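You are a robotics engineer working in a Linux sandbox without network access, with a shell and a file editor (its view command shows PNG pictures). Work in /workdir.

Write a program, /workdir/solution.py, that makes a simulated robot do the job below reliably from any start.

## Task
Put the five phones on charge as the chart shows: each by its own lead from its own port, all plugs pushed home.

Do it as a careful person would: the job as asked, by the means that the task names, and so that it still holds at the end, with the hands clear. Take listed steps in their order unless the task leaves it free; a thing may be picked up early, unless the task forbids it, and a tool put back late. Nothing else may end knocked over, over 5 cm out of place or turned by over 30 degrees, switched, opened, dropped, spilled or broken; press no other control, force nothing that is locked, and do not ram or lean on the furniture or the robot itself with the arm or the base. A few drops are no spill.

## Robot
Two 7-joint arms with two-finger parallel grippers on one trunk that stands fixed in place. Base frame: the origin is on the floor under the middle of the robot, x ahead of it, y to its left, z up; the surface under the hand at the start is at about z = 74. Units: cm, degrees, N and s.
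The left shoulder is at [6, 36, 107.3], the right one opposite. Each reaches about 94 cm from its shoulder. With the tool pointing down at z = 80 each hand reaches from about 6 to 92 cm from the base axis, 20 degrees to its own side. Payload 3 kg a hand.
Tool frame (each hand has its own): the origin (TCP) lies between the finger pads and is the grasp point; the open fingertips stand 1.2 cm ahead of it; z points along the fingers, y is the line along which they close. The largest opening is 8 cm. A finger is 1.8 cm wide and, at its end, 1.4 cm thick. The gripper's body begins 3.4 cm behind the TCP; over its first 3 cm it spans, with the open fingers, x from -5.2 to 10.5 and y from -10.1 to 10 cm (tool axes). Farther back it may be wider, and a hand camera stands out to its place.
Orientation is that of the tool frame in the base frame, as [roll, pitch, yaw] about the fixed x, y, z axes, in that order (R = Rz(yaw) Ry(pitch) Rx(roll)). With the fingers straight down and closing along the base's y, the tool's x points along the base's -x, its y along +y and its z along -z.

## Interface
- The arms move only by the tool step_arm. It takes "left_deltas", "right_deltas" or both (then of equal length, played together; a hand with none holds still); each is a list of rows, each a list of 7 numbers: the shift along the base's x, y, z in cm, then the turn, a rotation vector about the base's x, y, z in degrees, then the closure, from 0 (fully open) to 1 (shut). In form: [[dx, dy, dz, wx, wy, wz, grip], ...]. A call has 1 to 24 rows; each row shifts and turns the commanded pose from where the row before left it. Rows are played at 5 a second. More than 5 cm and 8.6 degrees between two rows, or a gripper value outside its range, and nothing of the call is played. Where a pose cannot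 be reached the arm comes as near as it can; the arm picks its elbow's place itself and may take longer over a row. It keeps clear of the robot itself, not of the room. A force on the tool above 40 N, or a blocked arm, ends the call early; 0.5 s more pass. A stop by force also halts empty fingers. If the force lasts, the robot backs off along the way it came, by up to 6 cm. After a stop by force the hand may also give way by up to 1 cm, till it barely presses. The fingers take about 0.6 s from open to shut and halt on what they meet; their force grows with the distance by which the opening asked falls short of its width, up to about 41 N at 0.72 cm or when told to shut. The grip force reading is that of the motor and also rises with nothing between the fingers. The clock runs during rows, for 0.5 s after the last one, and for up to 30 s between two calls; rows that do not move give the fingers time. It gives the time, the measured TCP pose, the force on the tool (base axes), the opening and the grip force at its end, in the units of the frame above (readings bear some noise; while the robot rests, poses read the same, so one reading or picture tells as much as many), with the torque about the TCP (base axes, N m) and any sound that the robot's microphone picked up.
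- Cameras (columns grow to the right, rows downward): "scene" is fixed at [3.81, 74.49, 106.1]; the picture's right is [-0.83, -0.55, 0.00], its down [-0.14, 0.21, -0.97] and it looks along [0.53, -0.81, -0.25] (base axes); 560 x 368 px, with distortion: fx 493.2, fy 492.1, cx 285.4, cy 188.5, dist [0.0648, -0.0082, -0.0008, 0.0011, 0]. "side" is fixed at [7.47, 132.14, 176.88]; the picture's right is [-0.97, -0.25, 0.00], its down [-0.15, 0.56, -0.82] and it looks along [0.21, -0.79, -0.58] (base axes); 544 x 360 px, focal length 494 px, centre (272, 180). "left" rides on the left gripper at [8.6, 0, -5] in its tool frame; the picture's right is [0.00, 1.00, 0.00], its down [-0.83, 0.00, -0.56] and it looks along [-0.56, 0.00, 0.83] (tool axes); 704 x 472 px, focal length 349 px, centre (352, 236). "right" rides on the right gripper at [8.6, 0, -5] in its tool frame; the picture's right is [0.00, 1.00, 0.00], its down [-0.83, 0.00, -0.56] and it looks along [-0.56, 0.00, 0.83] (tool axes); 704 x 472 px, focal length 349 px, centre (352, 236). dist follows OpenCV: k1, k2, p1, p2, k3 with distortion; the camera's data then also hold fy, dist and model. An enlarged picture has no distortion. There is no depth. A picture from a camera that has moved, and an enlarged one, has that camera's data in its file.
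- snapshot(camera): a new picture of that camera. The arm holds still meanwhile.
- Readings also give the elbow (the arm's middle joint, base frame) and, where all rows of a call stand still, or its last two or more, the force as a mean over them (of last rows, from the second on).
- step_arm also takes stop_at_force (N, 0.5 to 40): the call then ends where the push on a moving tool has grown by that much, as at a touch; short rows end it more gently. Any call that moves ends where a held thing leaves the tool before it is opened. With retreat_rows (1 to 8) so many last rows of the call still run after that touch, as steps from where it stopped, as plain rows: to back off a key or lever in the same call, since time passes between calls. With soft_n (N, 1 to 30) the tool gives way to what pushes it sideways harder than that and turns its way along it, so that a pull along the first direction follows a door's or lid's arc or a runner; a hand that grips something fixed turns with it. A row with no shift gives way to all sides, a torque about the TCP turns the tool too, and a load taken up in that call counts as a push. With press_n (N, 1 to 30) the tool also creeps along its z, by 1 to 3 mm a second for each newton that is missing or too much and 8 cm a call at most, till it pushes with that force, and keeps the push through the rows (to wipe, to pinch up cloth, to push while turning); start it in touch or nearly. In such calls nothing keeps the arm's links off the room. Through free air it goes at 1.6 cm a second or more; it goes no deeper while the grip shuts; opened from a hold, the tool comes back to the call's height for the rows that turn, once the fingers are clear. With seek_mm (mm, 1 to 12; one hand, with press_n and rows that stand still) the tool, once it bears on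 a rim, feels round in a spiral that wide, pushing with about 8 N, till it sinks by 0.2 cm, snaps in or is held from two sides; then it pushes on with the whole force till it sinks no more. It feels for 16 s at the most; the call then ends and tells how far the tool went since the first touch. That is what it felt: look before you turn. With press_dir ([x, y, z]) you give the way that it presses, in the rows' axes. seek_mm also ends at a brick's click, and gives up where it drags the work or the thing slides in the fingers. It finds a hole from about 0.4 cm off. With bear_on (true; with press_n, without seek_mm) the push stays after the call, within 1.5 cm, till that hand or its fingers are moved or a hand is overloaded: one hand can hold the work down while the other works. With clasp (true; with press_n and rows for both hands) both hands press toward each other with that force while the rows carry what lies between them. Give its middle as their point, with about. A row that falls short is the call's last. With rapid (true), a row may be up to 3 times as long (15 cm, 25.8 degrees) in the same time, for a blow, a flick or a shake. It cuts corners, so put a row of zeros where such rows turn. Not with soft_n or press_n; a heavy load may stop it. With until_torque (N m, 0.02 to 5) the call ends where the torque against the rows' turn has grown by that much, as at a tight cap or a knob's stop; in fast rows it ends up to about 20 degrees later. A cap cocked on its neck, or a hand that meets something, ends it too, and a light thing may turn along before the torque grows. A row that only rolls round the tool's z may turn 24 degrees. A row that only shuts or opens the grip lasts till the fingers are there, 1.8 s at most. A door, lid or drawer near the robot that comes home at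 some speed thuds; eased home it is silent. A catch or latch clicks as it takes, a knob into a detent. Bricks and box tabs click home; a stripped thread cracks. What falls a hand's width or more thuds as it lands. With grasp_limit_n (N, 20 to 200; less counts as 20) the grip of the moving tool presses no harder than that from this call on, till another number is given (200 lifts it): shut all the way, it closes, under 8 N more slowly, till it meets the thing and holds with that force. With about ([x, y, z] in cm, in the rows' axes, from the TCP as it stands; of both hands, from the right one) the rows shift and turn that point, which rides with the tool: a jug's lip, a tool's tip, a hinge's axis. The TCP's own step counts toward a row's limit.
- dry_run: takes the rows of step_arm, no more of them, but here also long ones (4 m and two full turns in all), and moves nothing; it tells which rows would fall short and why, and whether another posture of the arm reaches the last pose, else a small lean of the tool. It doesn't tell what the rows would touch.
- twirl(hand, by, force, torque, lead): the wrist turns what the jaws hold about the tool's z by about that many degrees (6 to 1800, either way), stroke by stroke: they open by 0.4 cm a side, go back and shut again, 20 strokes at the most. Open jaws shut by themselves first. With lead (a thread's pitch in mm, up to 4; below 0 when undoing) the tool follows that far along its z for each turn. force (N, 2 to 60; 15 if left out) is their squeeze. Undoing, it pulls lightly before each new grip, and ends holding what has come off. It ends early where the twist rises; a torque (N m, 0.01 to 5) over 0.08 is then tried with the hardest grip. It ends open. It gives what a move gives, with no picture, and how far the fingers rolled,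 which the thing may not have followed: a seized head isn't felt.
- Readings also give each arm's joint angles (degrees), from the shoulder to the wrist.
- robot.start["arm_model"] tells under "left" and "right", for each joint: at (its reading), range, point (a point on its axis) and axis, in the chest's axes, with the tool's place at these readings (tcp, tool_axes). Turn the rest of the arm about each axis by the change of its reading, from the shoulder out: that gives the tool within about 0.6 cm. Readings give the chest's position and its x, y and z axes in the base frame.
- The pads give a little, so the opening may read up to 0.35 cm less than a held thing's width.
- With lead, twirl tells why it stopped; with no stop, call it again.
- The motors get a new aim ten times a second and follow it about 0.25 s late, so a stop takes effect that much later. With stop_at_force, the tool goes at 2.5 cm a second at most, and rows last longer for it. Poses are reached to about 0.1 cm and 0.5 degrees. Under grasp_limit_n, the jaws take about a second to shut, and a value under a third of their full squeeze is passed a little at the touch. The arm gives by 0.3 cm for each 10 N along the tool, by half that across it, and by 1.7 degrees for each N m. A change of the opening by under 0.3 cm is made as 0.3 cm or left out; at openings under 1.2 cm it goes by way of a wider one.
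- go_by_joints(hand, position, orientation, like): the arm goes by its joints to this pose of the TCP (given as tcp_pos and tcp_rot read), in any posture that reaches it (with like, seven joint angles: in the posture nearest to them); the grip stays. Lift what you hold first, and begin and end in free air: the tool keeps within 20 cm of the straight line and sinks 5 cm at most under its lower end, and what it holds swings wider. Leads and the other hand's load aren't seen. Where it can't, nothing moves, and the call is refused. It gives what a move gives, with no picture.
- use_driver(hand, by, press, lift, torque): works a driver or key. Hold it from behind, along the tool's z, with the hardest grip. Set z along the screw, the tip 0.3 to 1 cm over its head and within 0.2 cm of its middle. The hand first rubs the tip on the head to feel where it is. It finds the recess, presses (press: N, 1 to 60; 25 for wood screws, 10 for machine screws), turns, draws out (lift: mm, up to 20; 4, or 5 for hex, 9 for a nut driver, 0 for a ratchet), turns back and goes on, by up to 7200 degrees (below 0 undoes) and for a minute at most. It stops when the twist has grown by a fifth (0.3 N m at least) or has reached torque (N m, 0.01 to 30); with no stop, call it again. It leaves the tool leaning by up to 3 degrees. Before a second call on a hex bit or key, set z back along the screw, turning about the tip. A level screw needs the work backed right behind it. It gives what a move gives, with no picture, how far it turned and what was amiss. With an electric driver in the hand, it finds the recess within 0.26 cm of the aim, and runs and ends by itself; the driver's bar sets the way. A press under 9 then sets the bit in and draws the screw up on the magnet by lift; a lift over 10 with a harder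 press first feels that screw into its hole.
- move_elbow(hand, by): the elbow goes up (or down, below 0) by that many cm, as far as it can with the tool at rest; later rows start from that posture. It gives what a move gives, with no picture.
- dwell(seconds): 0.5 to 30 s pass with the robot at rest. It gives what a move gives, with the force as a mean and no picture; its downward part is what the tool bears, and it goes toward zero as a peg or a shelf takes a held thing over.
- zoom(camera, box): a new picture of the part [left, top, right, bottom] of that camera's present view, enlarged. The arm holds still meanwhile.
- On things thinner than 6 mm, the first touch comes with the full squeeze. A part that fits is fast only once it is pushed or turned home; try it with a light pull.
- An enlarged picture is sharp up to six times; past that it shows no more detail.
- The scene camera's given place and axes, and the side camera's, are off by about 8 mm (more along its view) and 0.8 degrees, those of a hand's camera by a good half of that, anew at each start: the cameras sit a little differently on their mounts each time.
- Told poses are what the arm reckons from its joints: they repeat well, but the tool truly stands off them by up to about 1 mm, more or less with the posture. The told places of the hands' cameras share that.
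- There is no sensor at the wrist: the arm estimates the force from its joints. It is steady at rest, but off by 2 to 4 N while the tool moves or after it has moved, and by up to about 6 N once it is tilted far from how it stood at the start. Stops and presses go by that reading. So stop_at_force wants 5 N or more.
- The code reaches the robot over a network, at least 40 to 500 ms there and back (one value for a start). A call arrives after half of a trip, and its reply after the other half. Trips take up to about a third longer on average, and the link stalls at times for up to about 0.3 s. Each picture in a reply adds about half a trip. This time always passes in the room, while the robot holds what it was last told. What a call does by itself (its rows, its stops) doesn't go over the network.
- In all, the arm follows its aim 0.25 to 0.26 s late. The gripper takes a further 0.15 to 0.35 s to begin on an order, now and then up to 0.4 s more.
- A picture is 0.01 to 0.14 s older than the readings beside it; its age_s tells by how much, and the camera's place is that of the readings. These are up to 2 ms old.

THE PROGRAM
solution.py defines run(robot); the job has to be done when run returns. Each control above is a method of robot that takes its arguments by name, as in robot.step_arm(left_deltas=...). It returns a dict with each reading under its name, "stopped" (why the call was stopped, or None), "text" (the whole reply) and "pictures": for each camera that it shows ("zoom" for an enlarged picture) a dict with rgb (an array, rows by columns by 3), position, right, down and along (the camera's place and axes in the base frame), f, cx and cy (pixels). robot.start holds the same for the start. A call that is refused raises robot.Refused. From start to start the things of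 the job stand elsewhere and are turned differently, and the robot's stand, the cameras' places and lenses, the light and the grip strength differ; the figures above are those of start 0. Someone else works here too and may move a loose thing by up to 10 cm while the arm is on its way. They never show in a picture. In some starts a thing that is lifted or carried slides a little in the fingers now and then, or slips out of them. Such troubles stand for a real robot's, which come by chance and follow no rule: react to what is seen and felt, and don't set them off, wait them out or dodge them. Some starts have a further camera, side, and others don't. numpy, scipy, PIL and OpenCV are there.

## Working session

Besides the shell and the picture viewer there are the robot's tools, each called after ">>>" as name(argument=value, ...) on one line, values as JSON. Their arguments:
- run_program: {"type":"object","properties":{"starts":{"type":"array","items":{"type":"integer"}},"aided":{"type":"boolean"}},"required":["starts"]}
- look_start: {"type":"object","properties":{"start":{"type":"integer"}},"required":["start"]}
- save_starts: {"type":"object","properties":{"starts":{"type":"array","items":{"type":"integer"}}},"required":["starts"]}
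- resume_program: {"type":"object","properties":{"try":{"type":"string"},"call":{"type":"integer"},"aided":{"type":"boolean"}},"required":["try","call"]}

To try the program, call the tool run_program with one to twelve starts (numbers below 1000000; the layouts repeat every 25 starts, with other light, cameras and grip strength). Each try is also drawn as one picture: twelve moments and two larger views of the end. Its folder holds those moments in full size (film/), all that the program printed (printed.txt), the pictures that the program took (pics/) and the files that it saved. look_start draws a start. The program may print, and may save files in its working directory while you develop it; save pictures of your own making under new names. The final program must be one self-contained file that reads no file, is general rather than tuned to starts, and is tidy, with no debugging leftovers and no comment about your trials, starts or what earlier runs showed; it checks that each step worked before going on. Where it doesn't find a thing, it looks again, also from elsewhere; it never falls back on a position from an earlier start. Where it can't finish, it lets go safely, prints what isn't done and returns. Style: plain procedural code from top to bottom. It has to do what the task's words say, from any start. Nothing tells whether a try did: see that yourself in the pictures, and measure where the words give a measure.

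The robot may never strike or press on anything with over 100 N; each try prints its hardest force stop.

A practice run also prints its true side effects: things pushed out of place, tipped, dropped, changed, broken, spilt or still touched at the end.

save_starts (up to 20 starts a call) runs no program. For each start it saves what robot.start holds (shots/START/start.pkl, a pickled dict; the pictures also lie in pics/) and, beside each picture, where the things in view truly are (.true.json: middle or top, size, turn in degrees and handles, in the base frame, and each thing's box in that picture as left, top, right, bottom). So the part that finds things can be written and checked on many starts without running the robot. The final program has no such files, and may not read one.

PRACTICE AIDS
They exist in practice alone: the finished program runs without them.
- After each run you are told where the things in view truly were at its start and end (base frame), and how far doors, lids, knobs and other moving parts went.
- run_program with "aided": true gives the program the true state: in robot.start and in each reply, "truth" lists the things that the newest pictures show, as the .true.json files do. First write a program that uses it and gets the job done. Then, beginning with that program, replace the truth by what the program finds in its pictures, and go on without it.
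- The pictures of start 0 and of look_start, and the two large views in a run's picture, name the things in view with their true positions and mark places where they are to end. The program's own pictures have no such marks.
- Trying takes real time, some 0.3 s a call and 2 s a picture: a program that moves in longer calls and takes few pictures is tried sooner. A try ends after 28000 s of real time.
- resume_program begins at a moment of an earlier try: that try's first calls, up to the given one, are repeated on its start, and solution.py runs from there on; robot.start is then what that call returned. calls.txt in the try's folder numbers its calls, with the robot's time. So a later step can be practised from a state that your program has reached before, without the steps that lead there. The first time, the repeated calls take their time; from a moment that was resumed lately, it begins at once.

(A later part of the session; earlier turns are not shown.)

View /workdir/view/a.png

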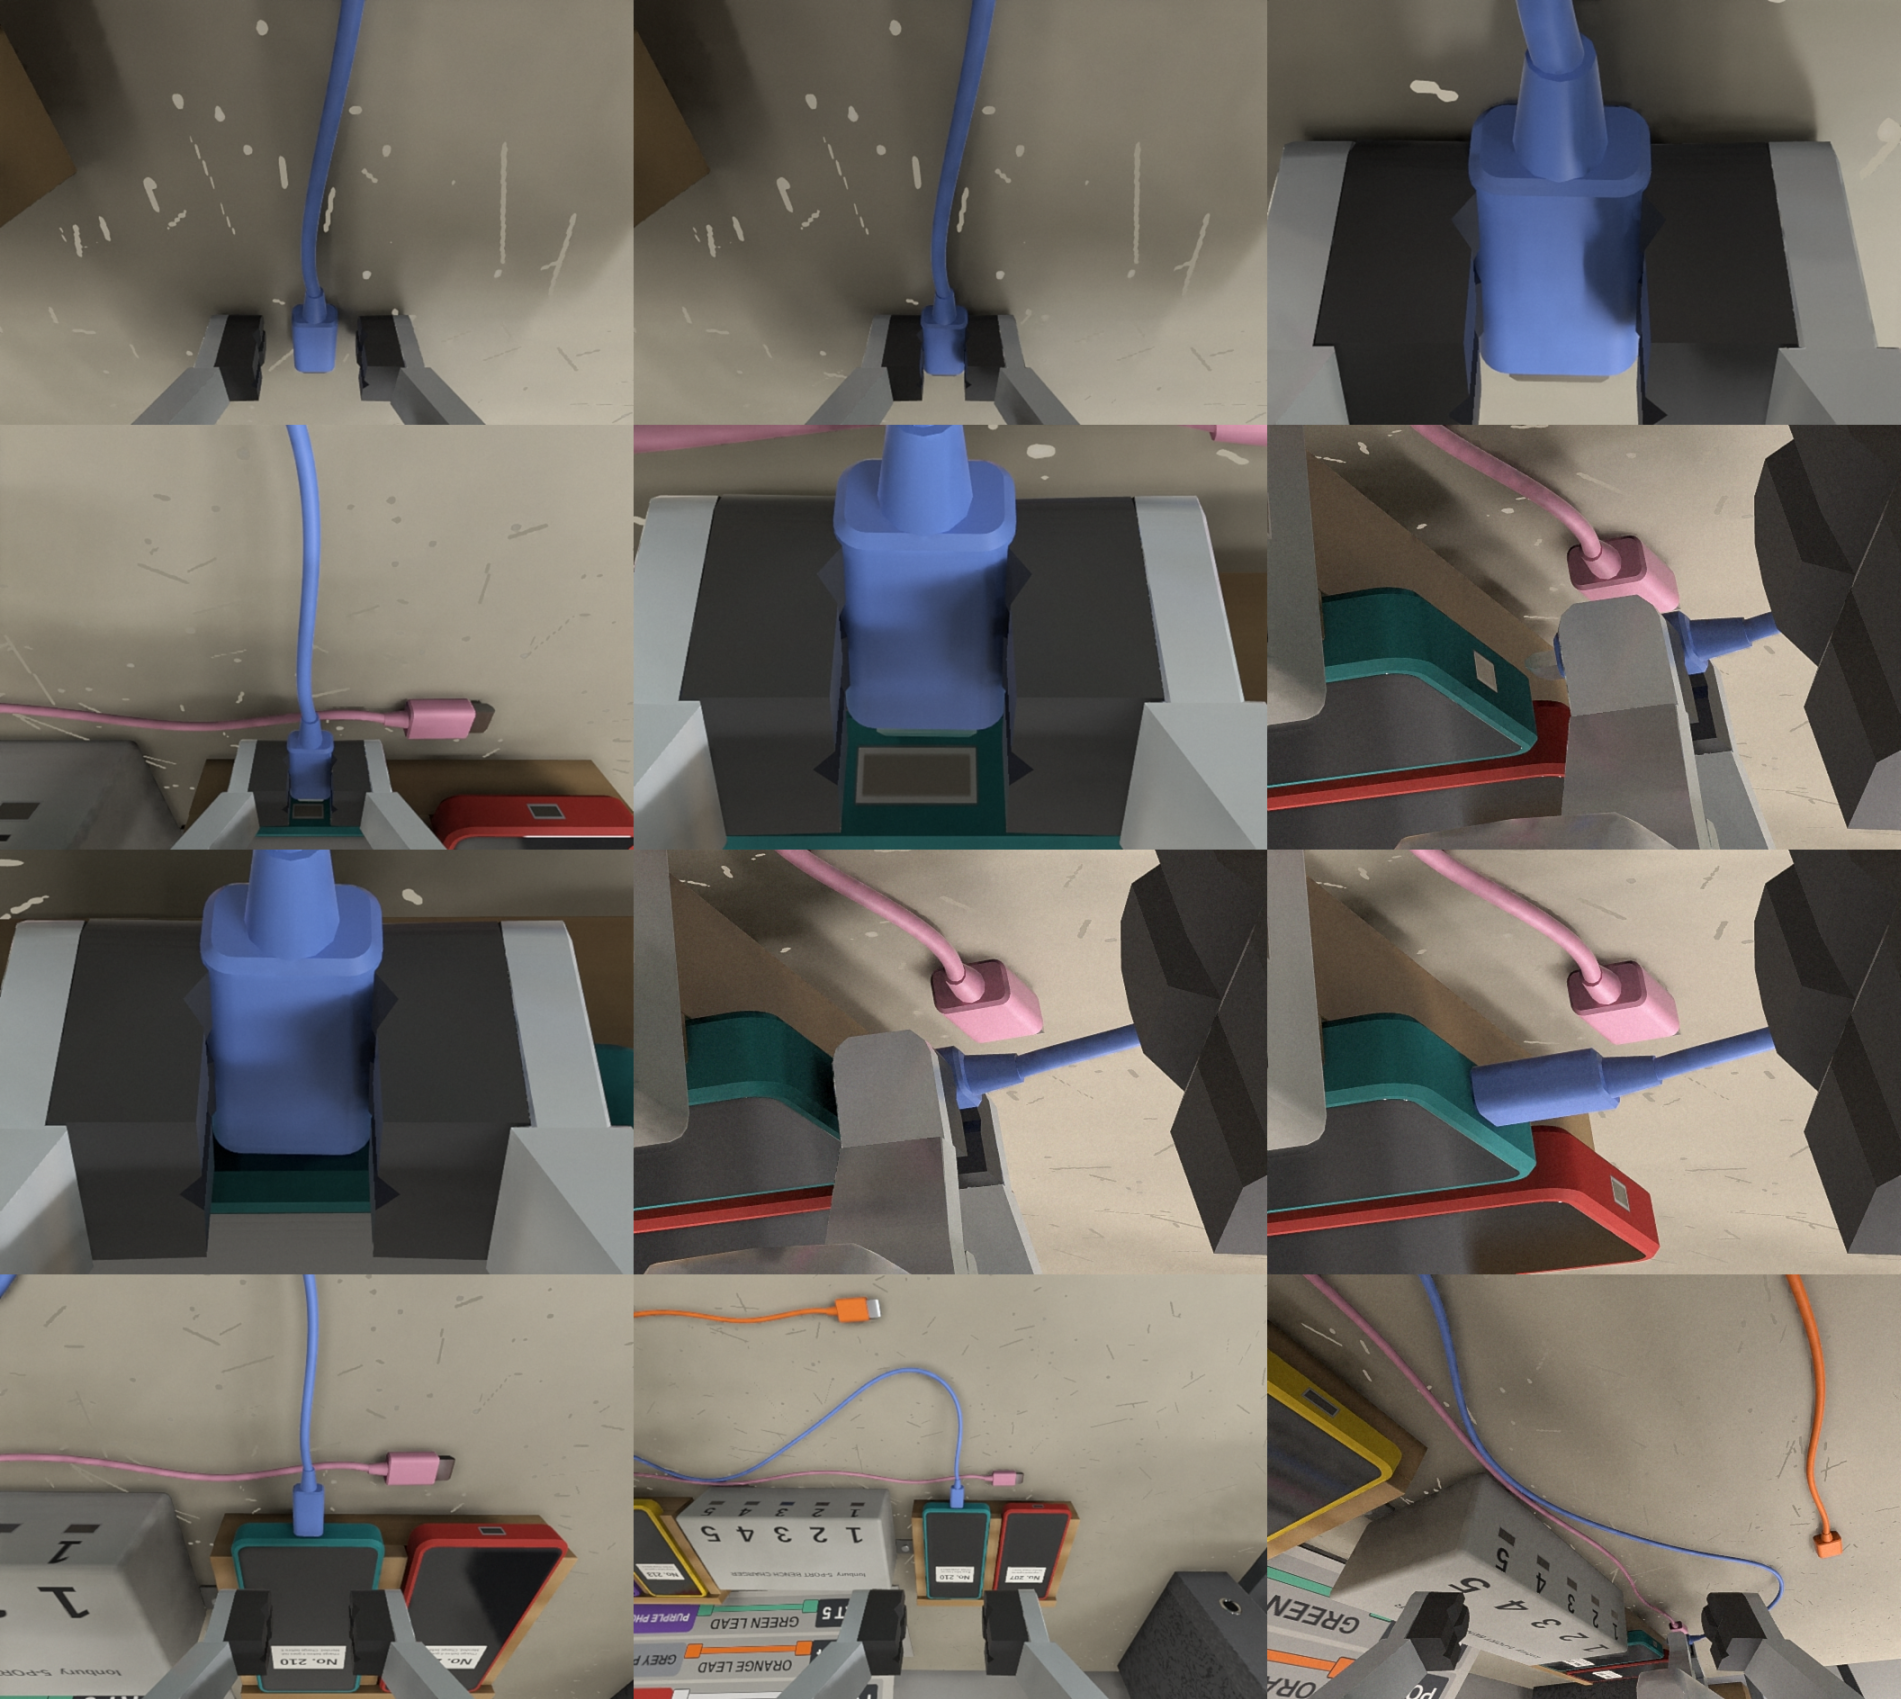

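```bash
cd /workdir; cat >> base.py <<'E'
def show(tag,h='left'):
    r=G.last
    print(tag, r['t'], r[h+'_tcp_pos'], r[h+'_tcp_rot'], 'F',r[h+'_force'],'w',r[h+'_gripper_width'],r[h+'_gripper_force'],r['stopped'], {k:v for k,v in r.items() if not k.startswith(('left','right','chest')) and k not in('t','text','truth','pictures','stopped')})
def truth(name, quiet=False):
    r=G.robot.snapshot(camera='scene')
    for t in r['truth']:
        if name in t['name'] and 'plug' in t['name']:
            if not quiet: print('   ',t['name'],t['centre'],t['yaw'],t['tilt'],t['foot_top_z'])
            out=t
    return out
E
cat base.py > solution.py; cat >> solution.py <<'E'
def dry(h,p,R):
    p0,R0=pose(h)
    r=G.robot.dry_run(**{h+'_deltas':[[float(v) for v in list(np.array(p)-p0)+list((R*R0.inv()).as_rotvec(degrees=True))+[0]]]})
    print('DRY',h,p,{k:v for k,v in r.items() if k!='truth'})
def run(robot):
    import time; t0=time.time()
    init(robot)
    dry('left',[50,0,75.3],down(100)); dry('left',[26,34,75.3],down(90)); dry('left',[70,-25,78],down(0));dry('left',[50,20,75.3],down(150))
    print(time.time()-t0)
    move('right',[40,-40,95],down())
    move('left',[54.6,20,80],down(0),grip=1); show('above')
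    move('left',[54.6,20,76.6]); show('low')
    step('left',[[0,0,-0.2,0,0,0,1]]*5,stop_at_force=5); show('touch'); print(G.last['text'])
    step('left',[[-1,0,0,0,0,0,1]]*8,press_n=4); show('drag'); print(G.last['text'])
    snap('left','a')
    p0,_=pose('left'); move('left',p0+[0,0,5],grip=0.7); show('up')
    t=truth('pink flat'); c=np.array(t['centre']); yaw=t['yaw']+90
    d=np.array([np.cos(np.radians(yaw)),np.sin(np.radians(yaw)),0]); g=c-0.2*d
    move('left',[g[0],g[1],78],down(yaw)); move('left',[g[0],g[1],75.68]); show('pre')
    step('left',[[0,0,0,0,0,0,1.0]]); G.grip['left']=1; show('shut');truth('pink flat')
    zoom('left',[352-90,370-60,352+90,370+60],'c1')
    p0,_=pose('left'); move('left',p0+[0,0,5])
    move('left',[48,1,81],down(0)); 
    move('left',[53,1.1,78.45],down(0)); show('front'); truth('pink flat')
    zoom('left',[352-90,390-60,352+90,390+60],'d1')
    move('left',[53.3,1.35,78.65],down(0)); show('front');print(time.time()-t0)
    r=step('left',[[0,0,0,0,0,0,1]]*10,press_n=28,seek_mm=4,press_dir=[1,0,0]); show('seek'); print(r['text']);print(time.time()-t0)
    truth('pink flat')
    zoom('left',[352-90,390-60,352+90,390+60],'f1')
    step('left',[[0,0,0,0,0,0,0.7]]); G.grip['left']=.7; show('open')
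    p0,_=pose('left'); move('left',p0+[-1,0,5]); show('up'); truth('pink')
    snap('left','g')
    move('left',[45,0,98]); snap('left','h');print(time.time()-t0)
E
```

```text
(no output)
```

>>> run_program(starts=[0], aided=true)

```text
start 0: the program ran to its end; ended at 44 s after 32 calls; force stops 3, the hardest at 60 N; side effects: none; picture: runs/005_start0/film.png
truly, at the start (base frame, cm): blue charging lead middle [52.0, 7.6, 74.2]; blue flat plug middle [50.7, -18.7, 74.4], turned 177.0 degrees; blue oval plug middle [53.3, 33.7, 74.4], turned -3.0 degrees; pink charging lead middle [55.3, -6.3, 74.2]; pink flat plug middle [54.8, 20.0, 74.4], turned 1.0 degrees; pink oval plug middle [55.8, -32.5, 74.4], turned -179.0 degrees; white charging lead middle [33.7, -3.3, 74.2]; white flat plug middle [36.2, -29.5, 74.4], turned -175.0 degrees; white oval plug middle [31.3, 22.8, 74.4], turned 5.0 degrees; orange charging lead middle [41.0, -19.9, 74.2]; orange flat plug middle [39.2, 6.4, 74.4], turned 4.0 degrees; orange oval plug middle [42.9, -46.0, 74.4], turned -176.0 degrees; green charging lead middle [31.9, -17.9, 74.2]; green flat plug middle [29.9, 8.3, 74.4], turned 10.0 degrees; green oval plug middle [32.2, -44.1, 74.4], turned 180.0 degrees; teal cased phone middle [63.8, 14.9, 77.2], turned -90.0 degrees
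truly, at the end (base frame, cm): blue charging lead middle [52.0, 7.6, 74.2]; blue flat plug middle [50.7, -18.7, 74.4], turned 177.0 degrees; blue oval plug middle [53.3, 33.7, 74.4], turned -3.0 degrees; pink charging lead middle [55.3, -6.3, 74.2]; pink flat plug middle [54.6, 20.0, 74.4], turned 1.0 degrees; pink oval plug middle [55.8, -32.5, 74.4], turned -179.0 degrees; white charging lead middle [33.7, -3.3, 74.2]; white flat plug middle [36.2, -29.5, 74.4], turned -175.0 degrees; white oval plug middle [31.3, 22.8, 74.4], turned 5.0 degrees; orange charging lead middle [41.0, -19.9, 74.2]; orange flat plug middle [39.2, 6.4, 74.4], turned 4.0 degrees; orange oval plug middle [42.9, -46.0, 74.4], turned -176.0 degrees; green charging lead middle [31.9, -17.9, 74.2]; green flat plug middle [29.9, 8.3, 74.4], turned 10.0 degrees; green oval plug middle [32.2, -44.1, 74.4], turned 180.0 degrees; grey cased phone middle [63.8, -36.7, 77.2], turned -90.0 degrees
e hardest at 60 N'}
    pink flat plug [54.6, 20.0, 74.4] 1.0 90 [74.0, 74.9]
front 24.3 [53.07, 1.08, 78.58] [179.9, -0.1, -180.0] F [-0.3, 0.8, -0.6] w 0.0 28.2 None {'stops so far': '2, the hardest at 60 N'}
    pink flat plug [54.6, 20.0, 74.4] 1.0 90 [74.0, 74.9]
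front 26.0 [53.25, 1.35, 78.55] [179.9, 0.0, -180.0] F [-0.4, 1.8, 0.6] w 0.0 28.1 None {'stops so far': '2, the hardest at 60 N'}
26.051421880722046
seek 37.7 [55.55, 1.41, 79.06] [-179.8, 0.2, 180.0] F [-1.0, 1.2, -1.9] w 0.38 4.7 stopped in row 10 (left hand): the force on the tool passed its limit at 40 N (the readings are from after the stop); the commanded pose is now the measured one {'the left tool went since the first touch': [0.04, 0.04, 0.45], 'stops so far': '3, the hardest at 60 N', 'stopped in row 10 (left hand)': 'the force on the tool passed its limit at 40 N (the readings are from after the stop); the commanded pose is now the measured one'}
t: 37.7
left_tcp_pos: [55.55, 1.41, 79.06]
left_tcp_rot: [-179.8, 0.2, 180.0]
left_force: [-1.0, 1.2, -1.9]
left_mean force: [-7.4, 2.83, 0.76]
left_wrist_torque: [-0.15, 0.08, -0.09]
left_gripper_width: 0.38
left_gripper_force: 4.7
left_joint angles: [31.9, 34.9, 2.9, 114.4, -3.2, 30.6, 37.1]
left_elbow: [26.89, 22.5, 128.5]
right_tcp_pos: [39.98, -39.94, 95.0]
right_tcp_rot: [-180.0, 0.0, 180.0]
right_force: [-0.8, -0.7, 0.9]
right_mean force: [-0.61, -0.93, 0.35]
right_wrist_torque: [0.08, 0.1, -0.07]
right_gripper_width: 8.02
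right_gripper_force: 0.1
right_joint angles: [-2.0, -25.1, -5.3, 164.3, -3.4, 40.8, -4.1]
right_elbow: [0.01, -36.6, 139.39]
left joints allow a turn about the tool's z of: [280.0, -120.0]
the left tool went since the first touch: [0.04, 0.04, 0.45]
chest position: [-0.02, 0.0, 107.3]
chest axes: [[1.0, 0.0, 0.0001], [0.0, 1.0, 0.0], [-0.0001, 0.0, 1.0]]
stops so far: 3, the hardest at 60 N
stopped in row 10 (left hand): the force on the tool passed its limit at 40 N (the readings are from after the stop); the commanded pose is now the measured one
33.811614990234375
    pink flat plug [54.6, 20.0, 74.4] 1.0 90 [74.0, 74.9]
open 39.8 [55.55, 1.46, 79.07] [-179.9, 0.1, 180.0] F [-2.4, 3.9, -0.5] w 2.39 0.1 None {'stops so far': '3, the hardest at 60 N'}
up 40.9 [54.52, 1.35, 84.05] [-179.8, 0.2, 180.0] F [1.4, 0.8, 0.6] w 2.43 0.0 None {'stops so far': '3, the hardest at 60 N'}
    pink flat plug [54.6, 20.0, 74.4] 1.0 90 [74.0, 74.9]
    pink oval plug [55.8, -32.5, 74.4] -179.0 90 [74.0, 74.8]
39.85799741744995
```

```bash
cd /workdir/runs/005_start0; grep -v -E "^(right_|chest|left_joint|left_elbow|left_wrist|left_grip)" printed.txt | cut -c1-700; python3 ../../mont.py ../../view/a.png 3 0.7 a.png c1.png d1.png f1.png g.png h.png
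```

```text
DRY left [50, 0, 75.3] {'stopped': None, 'text': 'every row is in reach', 'every row is in reach': '', 'pictures': {}}
DRY left [26, 34, 75.3] {'stopped': None, 'text': 'every row is in reach', 'every row is in reach': '', 'pictures': {}}
DRY left [70, -25, 78] {'stopped': None, 'text': 'left hand would fall short: row 1 (row 1: the arm is stretched; short by 10.3 cm and 0.0 degrees; no clear posture reaches the last pose from here)', 'left hand would fall short': 'row 1 (row 1: the arm is stretched; short by 10.3 cm and 0.0 degrees; no clear posture reaches the last pose from here)', 'pictures': {}}
DRY left [50, 20, 75.3] {'stopped': None, 'text': 'every row is in reach', 'every row is in reach': '', 'pictures': {}}
1.5260930061340332
above 4.9 [54.61, 19.91, 79.99] [180.0, -0.1, 179.9] F [1.2, -0.3, -0.6] w 0.0 31.8 None {}
low 5.9 [54.56, 20.02, 76.69] [180.0, 0.0, 180.0] F [0.8, 0.5, 0.3] w 0.0 31.0 None {}
touch 7.6 [54.62, 20.0, 76.11] [180.0, 0.0, 180.0] F [-0.8, 1.3, 0.8] w 0.0 31.2 stopped in row 5 (left hand): the force on the tool changed by as much as was asked; the commanded pose now lies on the row's line, as far along as the tool got {'stopped in row 5 (left hand)': "the force on the tool changed by as much as was asked; the commanded pose now lies on the row's line, as far along as the tool got"}
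t: 7.6
left_tcp_pos: [54.62, 20.0, 76.11]
left_tcp_rot: [180.0, 0.0, 180.0]
left_force: [-0.8, 1.3, 0.8]
left joints allow a turn about the tool's z of: [270.0, -140.0]
stopped in row 5 (left hand): the force on the tool changed by as much as was asked; the commanded pose now lies on the row's line, as far along as the tool got
drag 10.1 [46.89, 19.96, 75.22] [180.0, 0.2, 179.9] F [-1.5, 1.2, -0.4] w 0.99 0.1 stopped in row 8 (left hand): the force on the tool passed its limit at 40 N (the readings are from after the stop); the commanded pose is now the measured one {'stops so far': '1, the hardest at 40 N', 'stopped in row 8 (left hand)': 'the force on the tool passed its limit at 40 N (the readings are from after the stop); the commanded pose is now the measured one'}
t: 10.1
left_tcp_pos: [46.89, 19.96, 75.22]
left_tcp_rot: [180.0, 0.2, 179.9]
left_force: [-1.5, 1.2, -0.4]
left joints allow a turn about the tool's z of: [280.0, -140.0]
stops so far: 1, the hardest at 40 N
stopped in row 8 (left hand): the force on the tool passed its limit at 40 N (the readings are from after the stop); the commanded pose is now the measured one
up 12.2 [46.84, 19.97, 80.24] [180.0, 0.1, 179.9] F [1.3, -0.2, -0.6] w 2.39 0.1 None {'stops so far': '1, the hardest at 40 N'}
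    pink flat plug [54.6, 20.0, 74.4] 1.0 90 [74.0, 74.9]
stopped stopped in row 1 (left hand): the force on the tool passed its limit at 60 N (the readings are from after the stop); the commanded pose is now the measured one
pre 16.7 [54.09, 19.3, 77.43] [-179.5, 0.3, -89.0] F [-5.0, -0.1, -1.1] w 2.32 0.1 stopped in row 1 (left hand): the force on the tool passed its limit at 60 N (the readings are from after the stop); the commanded pose is now the measured one {'stops so far': '2, the hardest at 60 N', 'stopped in row 1 (left hand)': 'the force on the tool passed its limit at 60 N (the readings are from after the stop); the commanded pose is now the measured one'}
shut 17.9 [54.32, 19.45, 77.4] [179.9, -0.1, -89.3] F [0.1, -0.5, 0.8] w 0.0 27.8 None {'stops so far': '2, the hardest at 60 N'}
    pink flat plug [54.6, 20.0, 74.4] 1.0 90 [74.0, 74.9]
front 24.3 [53.07, 1.08, 78.58] [179.9, -0.1, -180.0] F [-0.3, 0.8, -0.6] w 0.0 28.2 None {'stops so far': '2, the hardest at 60 N'}
    pink flat plug [54.6, 20.0, 74.4] 1.0 90 [74.0, 74.9]
front 26.0 [53.25, 1.35, 78.55] [179.9, 0.0, -180.0] F [-0.4, 1.8, 0.6] w 0.0 28.1 None {'stops so far': '2, the hardest at 60 N'}
26.051421880722046
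seek 37.7 [55.55, 1.41, 79.06] [-179.8, 0.2, 180.0] F [-1.0, 1.2, -1.9] w 0.38 4.7 stopped in row 10 (left hand): the force on the tool passed its limit at 40 N (the readings are from after the stop); the commanded pose is now the measured one {'the left tool went since the first touch': [0.04, 0.04, 0.45], 'stops so far': '3, the hardest at 60 N', 'stopped in row 10 (left hand)': 'the force on the tool passed its limit at 40 N (the readings are from after the stop); the commanded pose is now the measured one'}
t: 37.7
left_tcp_pos: [55.55, 1.41, 79.06]
left_tcp_rot: [-179.8, 0.2, 180.0]
left_force: [-1.0, 1.2, -1.9]
left_mean force: [-7.4, 2.83, 0.76]
left joints allow a turn about the tool's z of: [280.0, -120.0]
the left tool went since the first touch: [0.04, 0.04, 0.45]
stops so far: 3, the hardest at 60 N
stopped in row 10 (left hand): the force on the tool passed its limit at 40 N (the readings are from after the stop); the commanded pose is now the measured one
33.811614990234375
    pink flat plug [54.6, 20.0, 74.4] 1.0 90 [74.0, 74.9]
open 39.8 [55.55, 1.46, 79.07] [-179.9, 0.1, 180.0] F [-2.4, 3.9, -0.5] w 2.39 0.1 None {'stops so far': '3, the hardest at 60 N'}
up 40.9 [54.52, 1.35, 84.05] [-179.8, 0.2, 180.0] F [1.4, 0.8, 0.6] w 2.43 0.0 None {'stops so far': '3, the hardest at 60 N'}
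    pink flat plug [54.6, 20.0, 74.4] 1.0 90 [74.0, 74.9]
    pink oval plug [55.8, -32.5, 74.4] -179.0 90 [74.0, 74.8]
39.85799741744995
```

View /workdir/view/a.png

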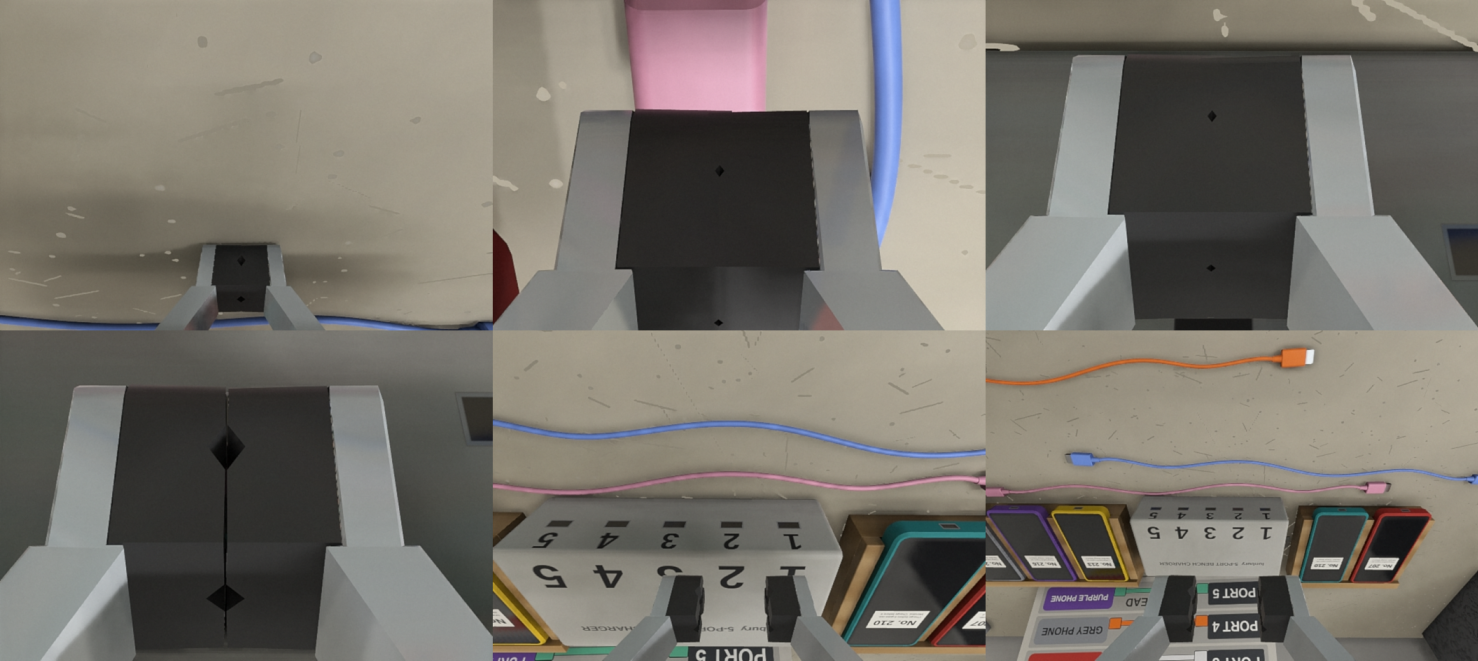

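```bash
cd /workdir; cat base.py > solution.py; cat >> solution.py <<'E'
def run(robot):
    import time; t0=time.time()
    init(robot)
    move('right',[40,-40,95],down())
    move('left',[54.6,20,80],down(0),grip=1); show('above')
    move('left',[54.6,20,76.6]); show('low')
    step('left',[[0,0,-0.2,0,0,0,1]]*5,stop_at_force=5); show('touch')
    step('left',[[0,0,-0.1,0,0,0,1]]*2); show('press')
    for i in range(3):
        step('left',[[-0.5,0,0,0,0,0,1]]*4); show('drag'); t=truth('pink flat')
    snap('left','a')
    p0,_=pose('left'); move('left',p0+[0,0,5],grip=0.7); show('up')
    t=truth('pink flat'); c=np.array(t['centre']); yaw=t['yaw']+90
    if c[0]>52.5: return
    d=np.array([np.cos(np.radians(yaw)),np.sin(np.radians(yaw)),0]); g=c-0.2*d
    move('left',[g[0],g[1],81],down(yaw)); move('left',[g[0],g[1],77],down(yaw));move('left',[g[0],g[1],75.68]); show('pre')
    step('left',[[0,0,0,0,0,0,1.0]]); G.grip['left']=1; show('shut');truth('pink flat')
    if G.last['left_gripper_width']<1: return
    zoom('left',[352-90,370-60,352+90,370+60],'c1')
    p0,_=pose('left'); move('left',p0+[0,0,5])
    move('left',[48,1,81],down(0)); 
    move('left',[53,1.1,78.45],down(0)); show('front'); truth('pink flat')
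    zoom('left',[352-90,390-60,352+90,390+60],'d1')
    move('left',[53.3,1.35,78.65],down(0)); show('front');print(time.time()-t0)
    r=step('left',[[0,0,0,0,0,0,1]]*10,press_n=25,seek_mm=4,press_dir=[1,0,0]); show('seek'); print(time.time()-t0)
    truth('pink flat')
    zoom('left',[352-90,390-60,352+90,390+60],'f1')
    step('left',[[0,0,0,0,0,0,0.7]]); G.grip['left']=.7; show('open')
    p0,_=pose('left'); move('left',p0+[-1,0,5]); show('up'); truth('pink')
    snap('left','g')
    move('left',[45,0,98]); snap('left','h');print(time.time()-t0)
E
```

```text
(no output)
```

>>> run_program(starts=[0], aided=true)

```text
start 0: the program ran to its end; ended at 16 s after 14 calls; force stops 0; side effects: none; picture: runs/006_start0/film.png
truly, at the start (base frame, cm): blue charging lead middle [52.0, 7.6, 74.2]; blue flat plug middle [50.7, -18.7, 74.4], turned 177.0 degrees; blue oval plug middle [53.3, 33.7, 74.4], turned -3.0 degrees; pink charging lead middle [55.3, -6.3, 74.2]; pink flat plug middle [54.8, 20.0, 74.4], turned 1.0 degrees; pink oval plug middle [55.8, -32.5, 74.4], turned -179.0 degrees; white charging lead middle [33.7, -3.3, 74.2]; white flat plug middle [36.2, -29.5, 74.4], turned -175.0 degrees; white oval plug middle [31.3, 22.8, 74.4], turned 5.0 degrees; orange charging lead middle [41.0, -19.9, 74.2]; orange flat plug middle [39.2, 6.4, 74.4], turned 4.0 degrees; orange oval plug middle [42.9, -46.0, 74.4], turned -176.0 degrees; green charging lead middle [31.9, -17.9, 74.2]; green flat plug middle [29.9, 8.3, 74.4], turned 10.0 degrees; green oval plug middle [32.2, -44.1, 74.4], turned 180.0 degrees; teal cased phone middle [63.8, 14.9, 77.2], turned -90.0 degrees
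truly, at the end (base frame, cm): blue charging lead middle [52.0, 7.6, 74.2]; blue flat plug middle [50.7, -18.7, 74.4], turned 177.0 degrees; blue oval plug middle [53.3, 33.7, 74.4], turned -3.0 degrees; pink charging lead middle [55.1, -6.3, 74.2]; pink flat plug middle [54.1, 20.0, 74.4], turned 0.0 degrees; pink oval plug middle [55.8, -32.5, 74.4], turned -179.0 degrees; white charging lead middle [33.7, -3.3, 74.2]; white flat plug middle [36.2, -29.5, 74.4], turned -175.0 degrees; white oval plug middle [31.3, 22.8, 74.4], turned 5.0 degrees; orange charging lead middle [41.0, -19.9, 74.2]; orange flat plug middle [39.2, 6.4, 74.4], turned 4.0 degrees; orange oval plug middle [42.9, -46.0, 74.4], turned -176.0 degrees; green charging lead middle [31.9, -17.9, 74.2]; green flat plug middle [29.9, 8.3, 74.4], turned 10.0 degrees; green oval plug middle [32.2, -44.1, 74.4], turned 180.0 degrees; red cased phone middle [63.8, 23.3, 77.2], turned -90.0 degrees
above 4.0 [54.67, 19.93, 79.97] [179.9, -0.3, 179.9] F [-0.7, 0.2, -0.5] w 0.0 31.3 None {}
low 4.9 [54.56, 20.06, 76.69] [179.9, -0.3, 180.0] F [1.3, -0.4, -0.2] w 0.0 31.1 None {}
touch 6.8 [54.57, 20.04, 76.11] [179.9, -0.3, 180.0] F [0.2, 1.9, 0.4] w 0.0 31.9 stopped in row 5 (left hand): the force on the tool changed by as much as was asked; the commanded pose now lies on the row's line, as far along as the tool got {'stopped in row 5 (left hand)': "the force on the tool changed by as much as was asked; the commanded pose now lies on the row's line, as far along as the tool got"}
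press 7.9 [54.57, 20.04, 76.1] [-180.0, -0.2, 180.0] F [-1.7, 2.7, 5.3] w 0.0 31.5 None {}
drag 9.5 [52.53, 20.01, 76.19] [179.9, 0.2, -179.9] F [-2.2, 0.4, 7.0] w 0.0 32.2 None {}
    pink flat plug [53.9, 19.9, 74.8] 2.0 90 [73.9, 75.7]
drag 11.4 [50.53, 19.96, 75.9] [180.0, -0.1, -180.0] F [1.1, 0.5, 0.5] w 0.0 31.8 None {}
    pink flat plug [54.1, 20.0, 74.4] 0.0 90 [74.0, 74.9]
drag 13.3 [48.53, 20.07, 75.89] [180.0, -0.1, -180.0] F [0.1, 1.5, -0.2] w 0.0 31.8 None {}
    pink flat plug [54.1, 20.0, 74.4] 0.0 90 [74.0, 74.9]
up 15.1 [48.49, 20.04, 80.94] [180.0, -0.1, -180.0] F [1.2, 1.8, -1.6] w 2.39 0.1 None {}
    pink flat plug [54.1, 20.0, 74.4] 0.0 90 [74.0, 74.9]
```

```bash
cd /workdir/runs/006_start0; cat printed.txt | cut -c1-300; python3 ../../mont.py ../../view/a.png 3 0.7 $(ls a.png c1.png d1.png f1.png g.png h.png 2>/dev/null)
```

```text
above 4.0 [54.67, 19.93, 79.97] [179.9, -0.3, 179.9] F [-0.7, 0.2, -0.5] w 0.0 31.3 None {}
low 4.9 [54.56, 20.06, 76.69] [179.9, -0.3, 180.0] F [1.3, -0.4, -0.2] w 0.0 31.1 None {}
touch 6.8 [54.57, 20.04, 76.11] [179.9, -0.3, 180.0] F [0.2, 1.9, 0.4] w 0.0 31.9 stopped in row 5 (left hand): the force on the tool changed by as much as was asked; the commanded pose now lies on the row's line, as far along as the tool got {'stopped in row 5 (left hand)': "the force on the tool c
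press 7.9 [54.57, 20.04, 76.1] [-180.0, -0.2, 180.0] F [-1.7, 2.7, 5.3] w 0.0 31.5 None {}
drag 9.5 [52.53, 20.01, 76.19] [179.9, 0.2, -179.9] F [-2.2, 0.4, 7.0] w 0.0 32.2 None {}
    pink flat plug [53.9, 19.9, 74.8] 2.0 90 [73.9, 75.7]
drag 11.4 [50.53, 19.96, 75.9] [180.0, -0.1, -180.0] F [1.1, 0.5, 0.5] w 0.0 31.8 None {}
    pink flat plug [54.1, 20.0, 74.4] 0.0 90 [74.0, 74.9]
drag 13.3 [48.53, 20.07, 75.89] [180.0, -0.1, -180.0] F [0.1, 1.5, -0.2] w 0.0 31.8 None {}
    pink flat plug [54.1, 20.0, 74.4] 0.0 90 [74.0, 74.9]
up 15.1 [48.49, 20.04, 80.94] [180.0, -0.1, -180.0] F [1.2, 1.8, -1.6] w 2.39 0.1 None {}
    pink flat plug [54.1, 20.0, 74.4] 0.0 90 [74.0, 74.9]
```

View /workdir/view/a.png

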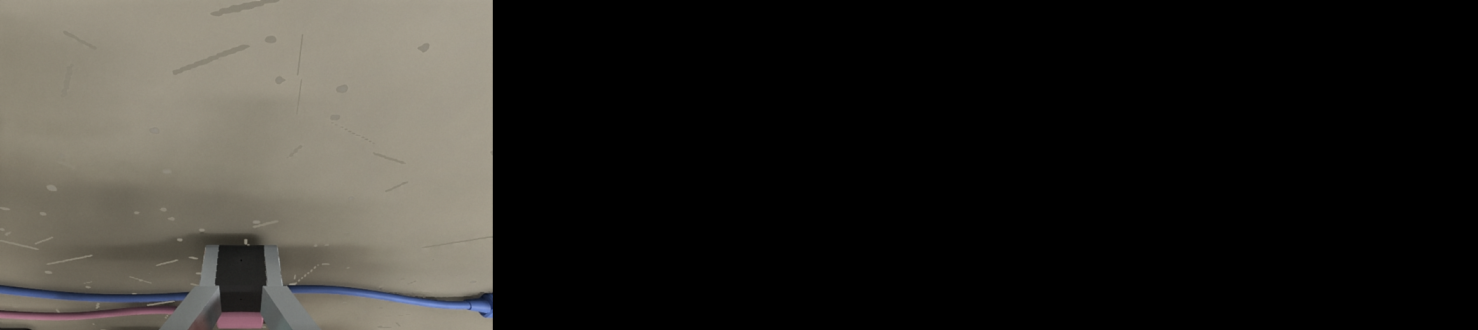

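```bash
cd /workdir; cat >> base.py <<'E'
def move2(goals, speed=4.5, turn=8.):
    D={}
    for h,(p,R) in goals.items():
        p0,R0=pose(h); D[h]=(np.array(p)-p0,(R*R0.inv()).as_rotvec(degrees=True))
    n=max(max(1,int(np.ceil(max(np.linalg.norm(d)/speed,np.linalg.norm(w)/turn)))) for d,w in D.values())
    for i in range(0,n,24):
        k=min(24,n-i)
        G.last=G.robot.step_arm(**{h+'_deltas':[[float(v) for v in list(d/n)+list(w/n)+[G.grip[h]]]]*k for h,(d,w) in D.items()})
        if G.last['stopped']: print(G.last['stopped'])
def keep(name, pic, r=None):
    pic=dict(pic); pic['reading']={k:v for k,v in (r or {}).items() if k not in('pictures','text')}
    pickle.dump(pic, open(name+'.pkl','wb'))
def snap(cam, name):
    r=G.robot.snapshot(camera=cam); keep(name, r['pictures'][cam], r); G.truth=r.get('truth'); return r['pictures'][cam]
def zoom(cam, box, name):
    r=G.robot.zoom(camera=cam, box=[int(b) for b in box]); keep(name, r['pictures']['zoom'], r); return r['pictures']['zoom']
def campose(cam, R):
    return np.array(cam)-R.apply([8.6,0,-5]), R
E
cat base.py > solution.py; cat >> solution.py <<'E'
def run(robot):
    import time; t0=time.time()
    init(robot)
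    off=dict(teal=0,red=8.4,yellow=-34.8,purple=-43.2,grey=-51.6)
    T={t['name']:t for t in robot.start['truth']}
    ph=[n for n in T if 'phone' in n][0]; c=T[ph]['centre']; fx=c[0]-7.3; y0=c[1]-off[ph.split()[0]]-14.9
    print('front',fx,y0,{k:(v['f'],v.get('dist'),v['rgb'].shape) for k,v in robot.start['pictures'].items()})
    V=down(0,-34)
    move2({'left':campose([48,24,117],V),'right':campose([48,-20,117],V)})
    snap('left','first_left'); snap('right','first_right')
    move2({'left':campose([fx-12,y0+18,110],V),'right':campose([fx-12,y0-30,110],V)})
    snap('left','over_left'); snap('right','over_right')
    move2({'left':([fx-14,y0+19,82],down(0,0)),'right':([fx-14,y0-28,82],down(0,0))})
    for h in ('left','right'):
        snap(h,'low_'+h)
        zoom(h,[130,330,280,430],'fa_'+h); zoom(h,[424,330,574,430],'fb_'+h)
    move2({'left':([fx-5,y0+19,85],down(0,20)),'right':([fx-5,y0-28,85],down(0,20))})
    snap('left','ph_left'); snap('right','ph_right')
    move('left',[fx-5,y0-3,86],down(0,20)); snap('left','ch_left')
    move('left',[fx-8,y0-3,100],down(0,15)); snap('left','chart_left')
    for h,name in (('left','white oval plug'),('right','white flat plug'),('left','pink flat plug'),('right','green oval plug')):
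        if name not in T: continue
        o='left' if h=='right' else 'right'
        c=np.array(T[name]['centre'])
        move2({o:([fx-10,y0+(40 if o=='left' else -50),100],down())})
        move(h,*campose(c+[0,0,19],V)); p=snap(h,'plug_'+name.replace(' ','_'))
        u,v=project(p,c); zoom(h,[u-120,v-80,u+120,v+80],'plugz_'+name.replace(' ','_'))
        p0,_=pose(h); move(h,p0+[0,0,10])
    print(time.time()-t0)
E
```

```text
(no output)
```

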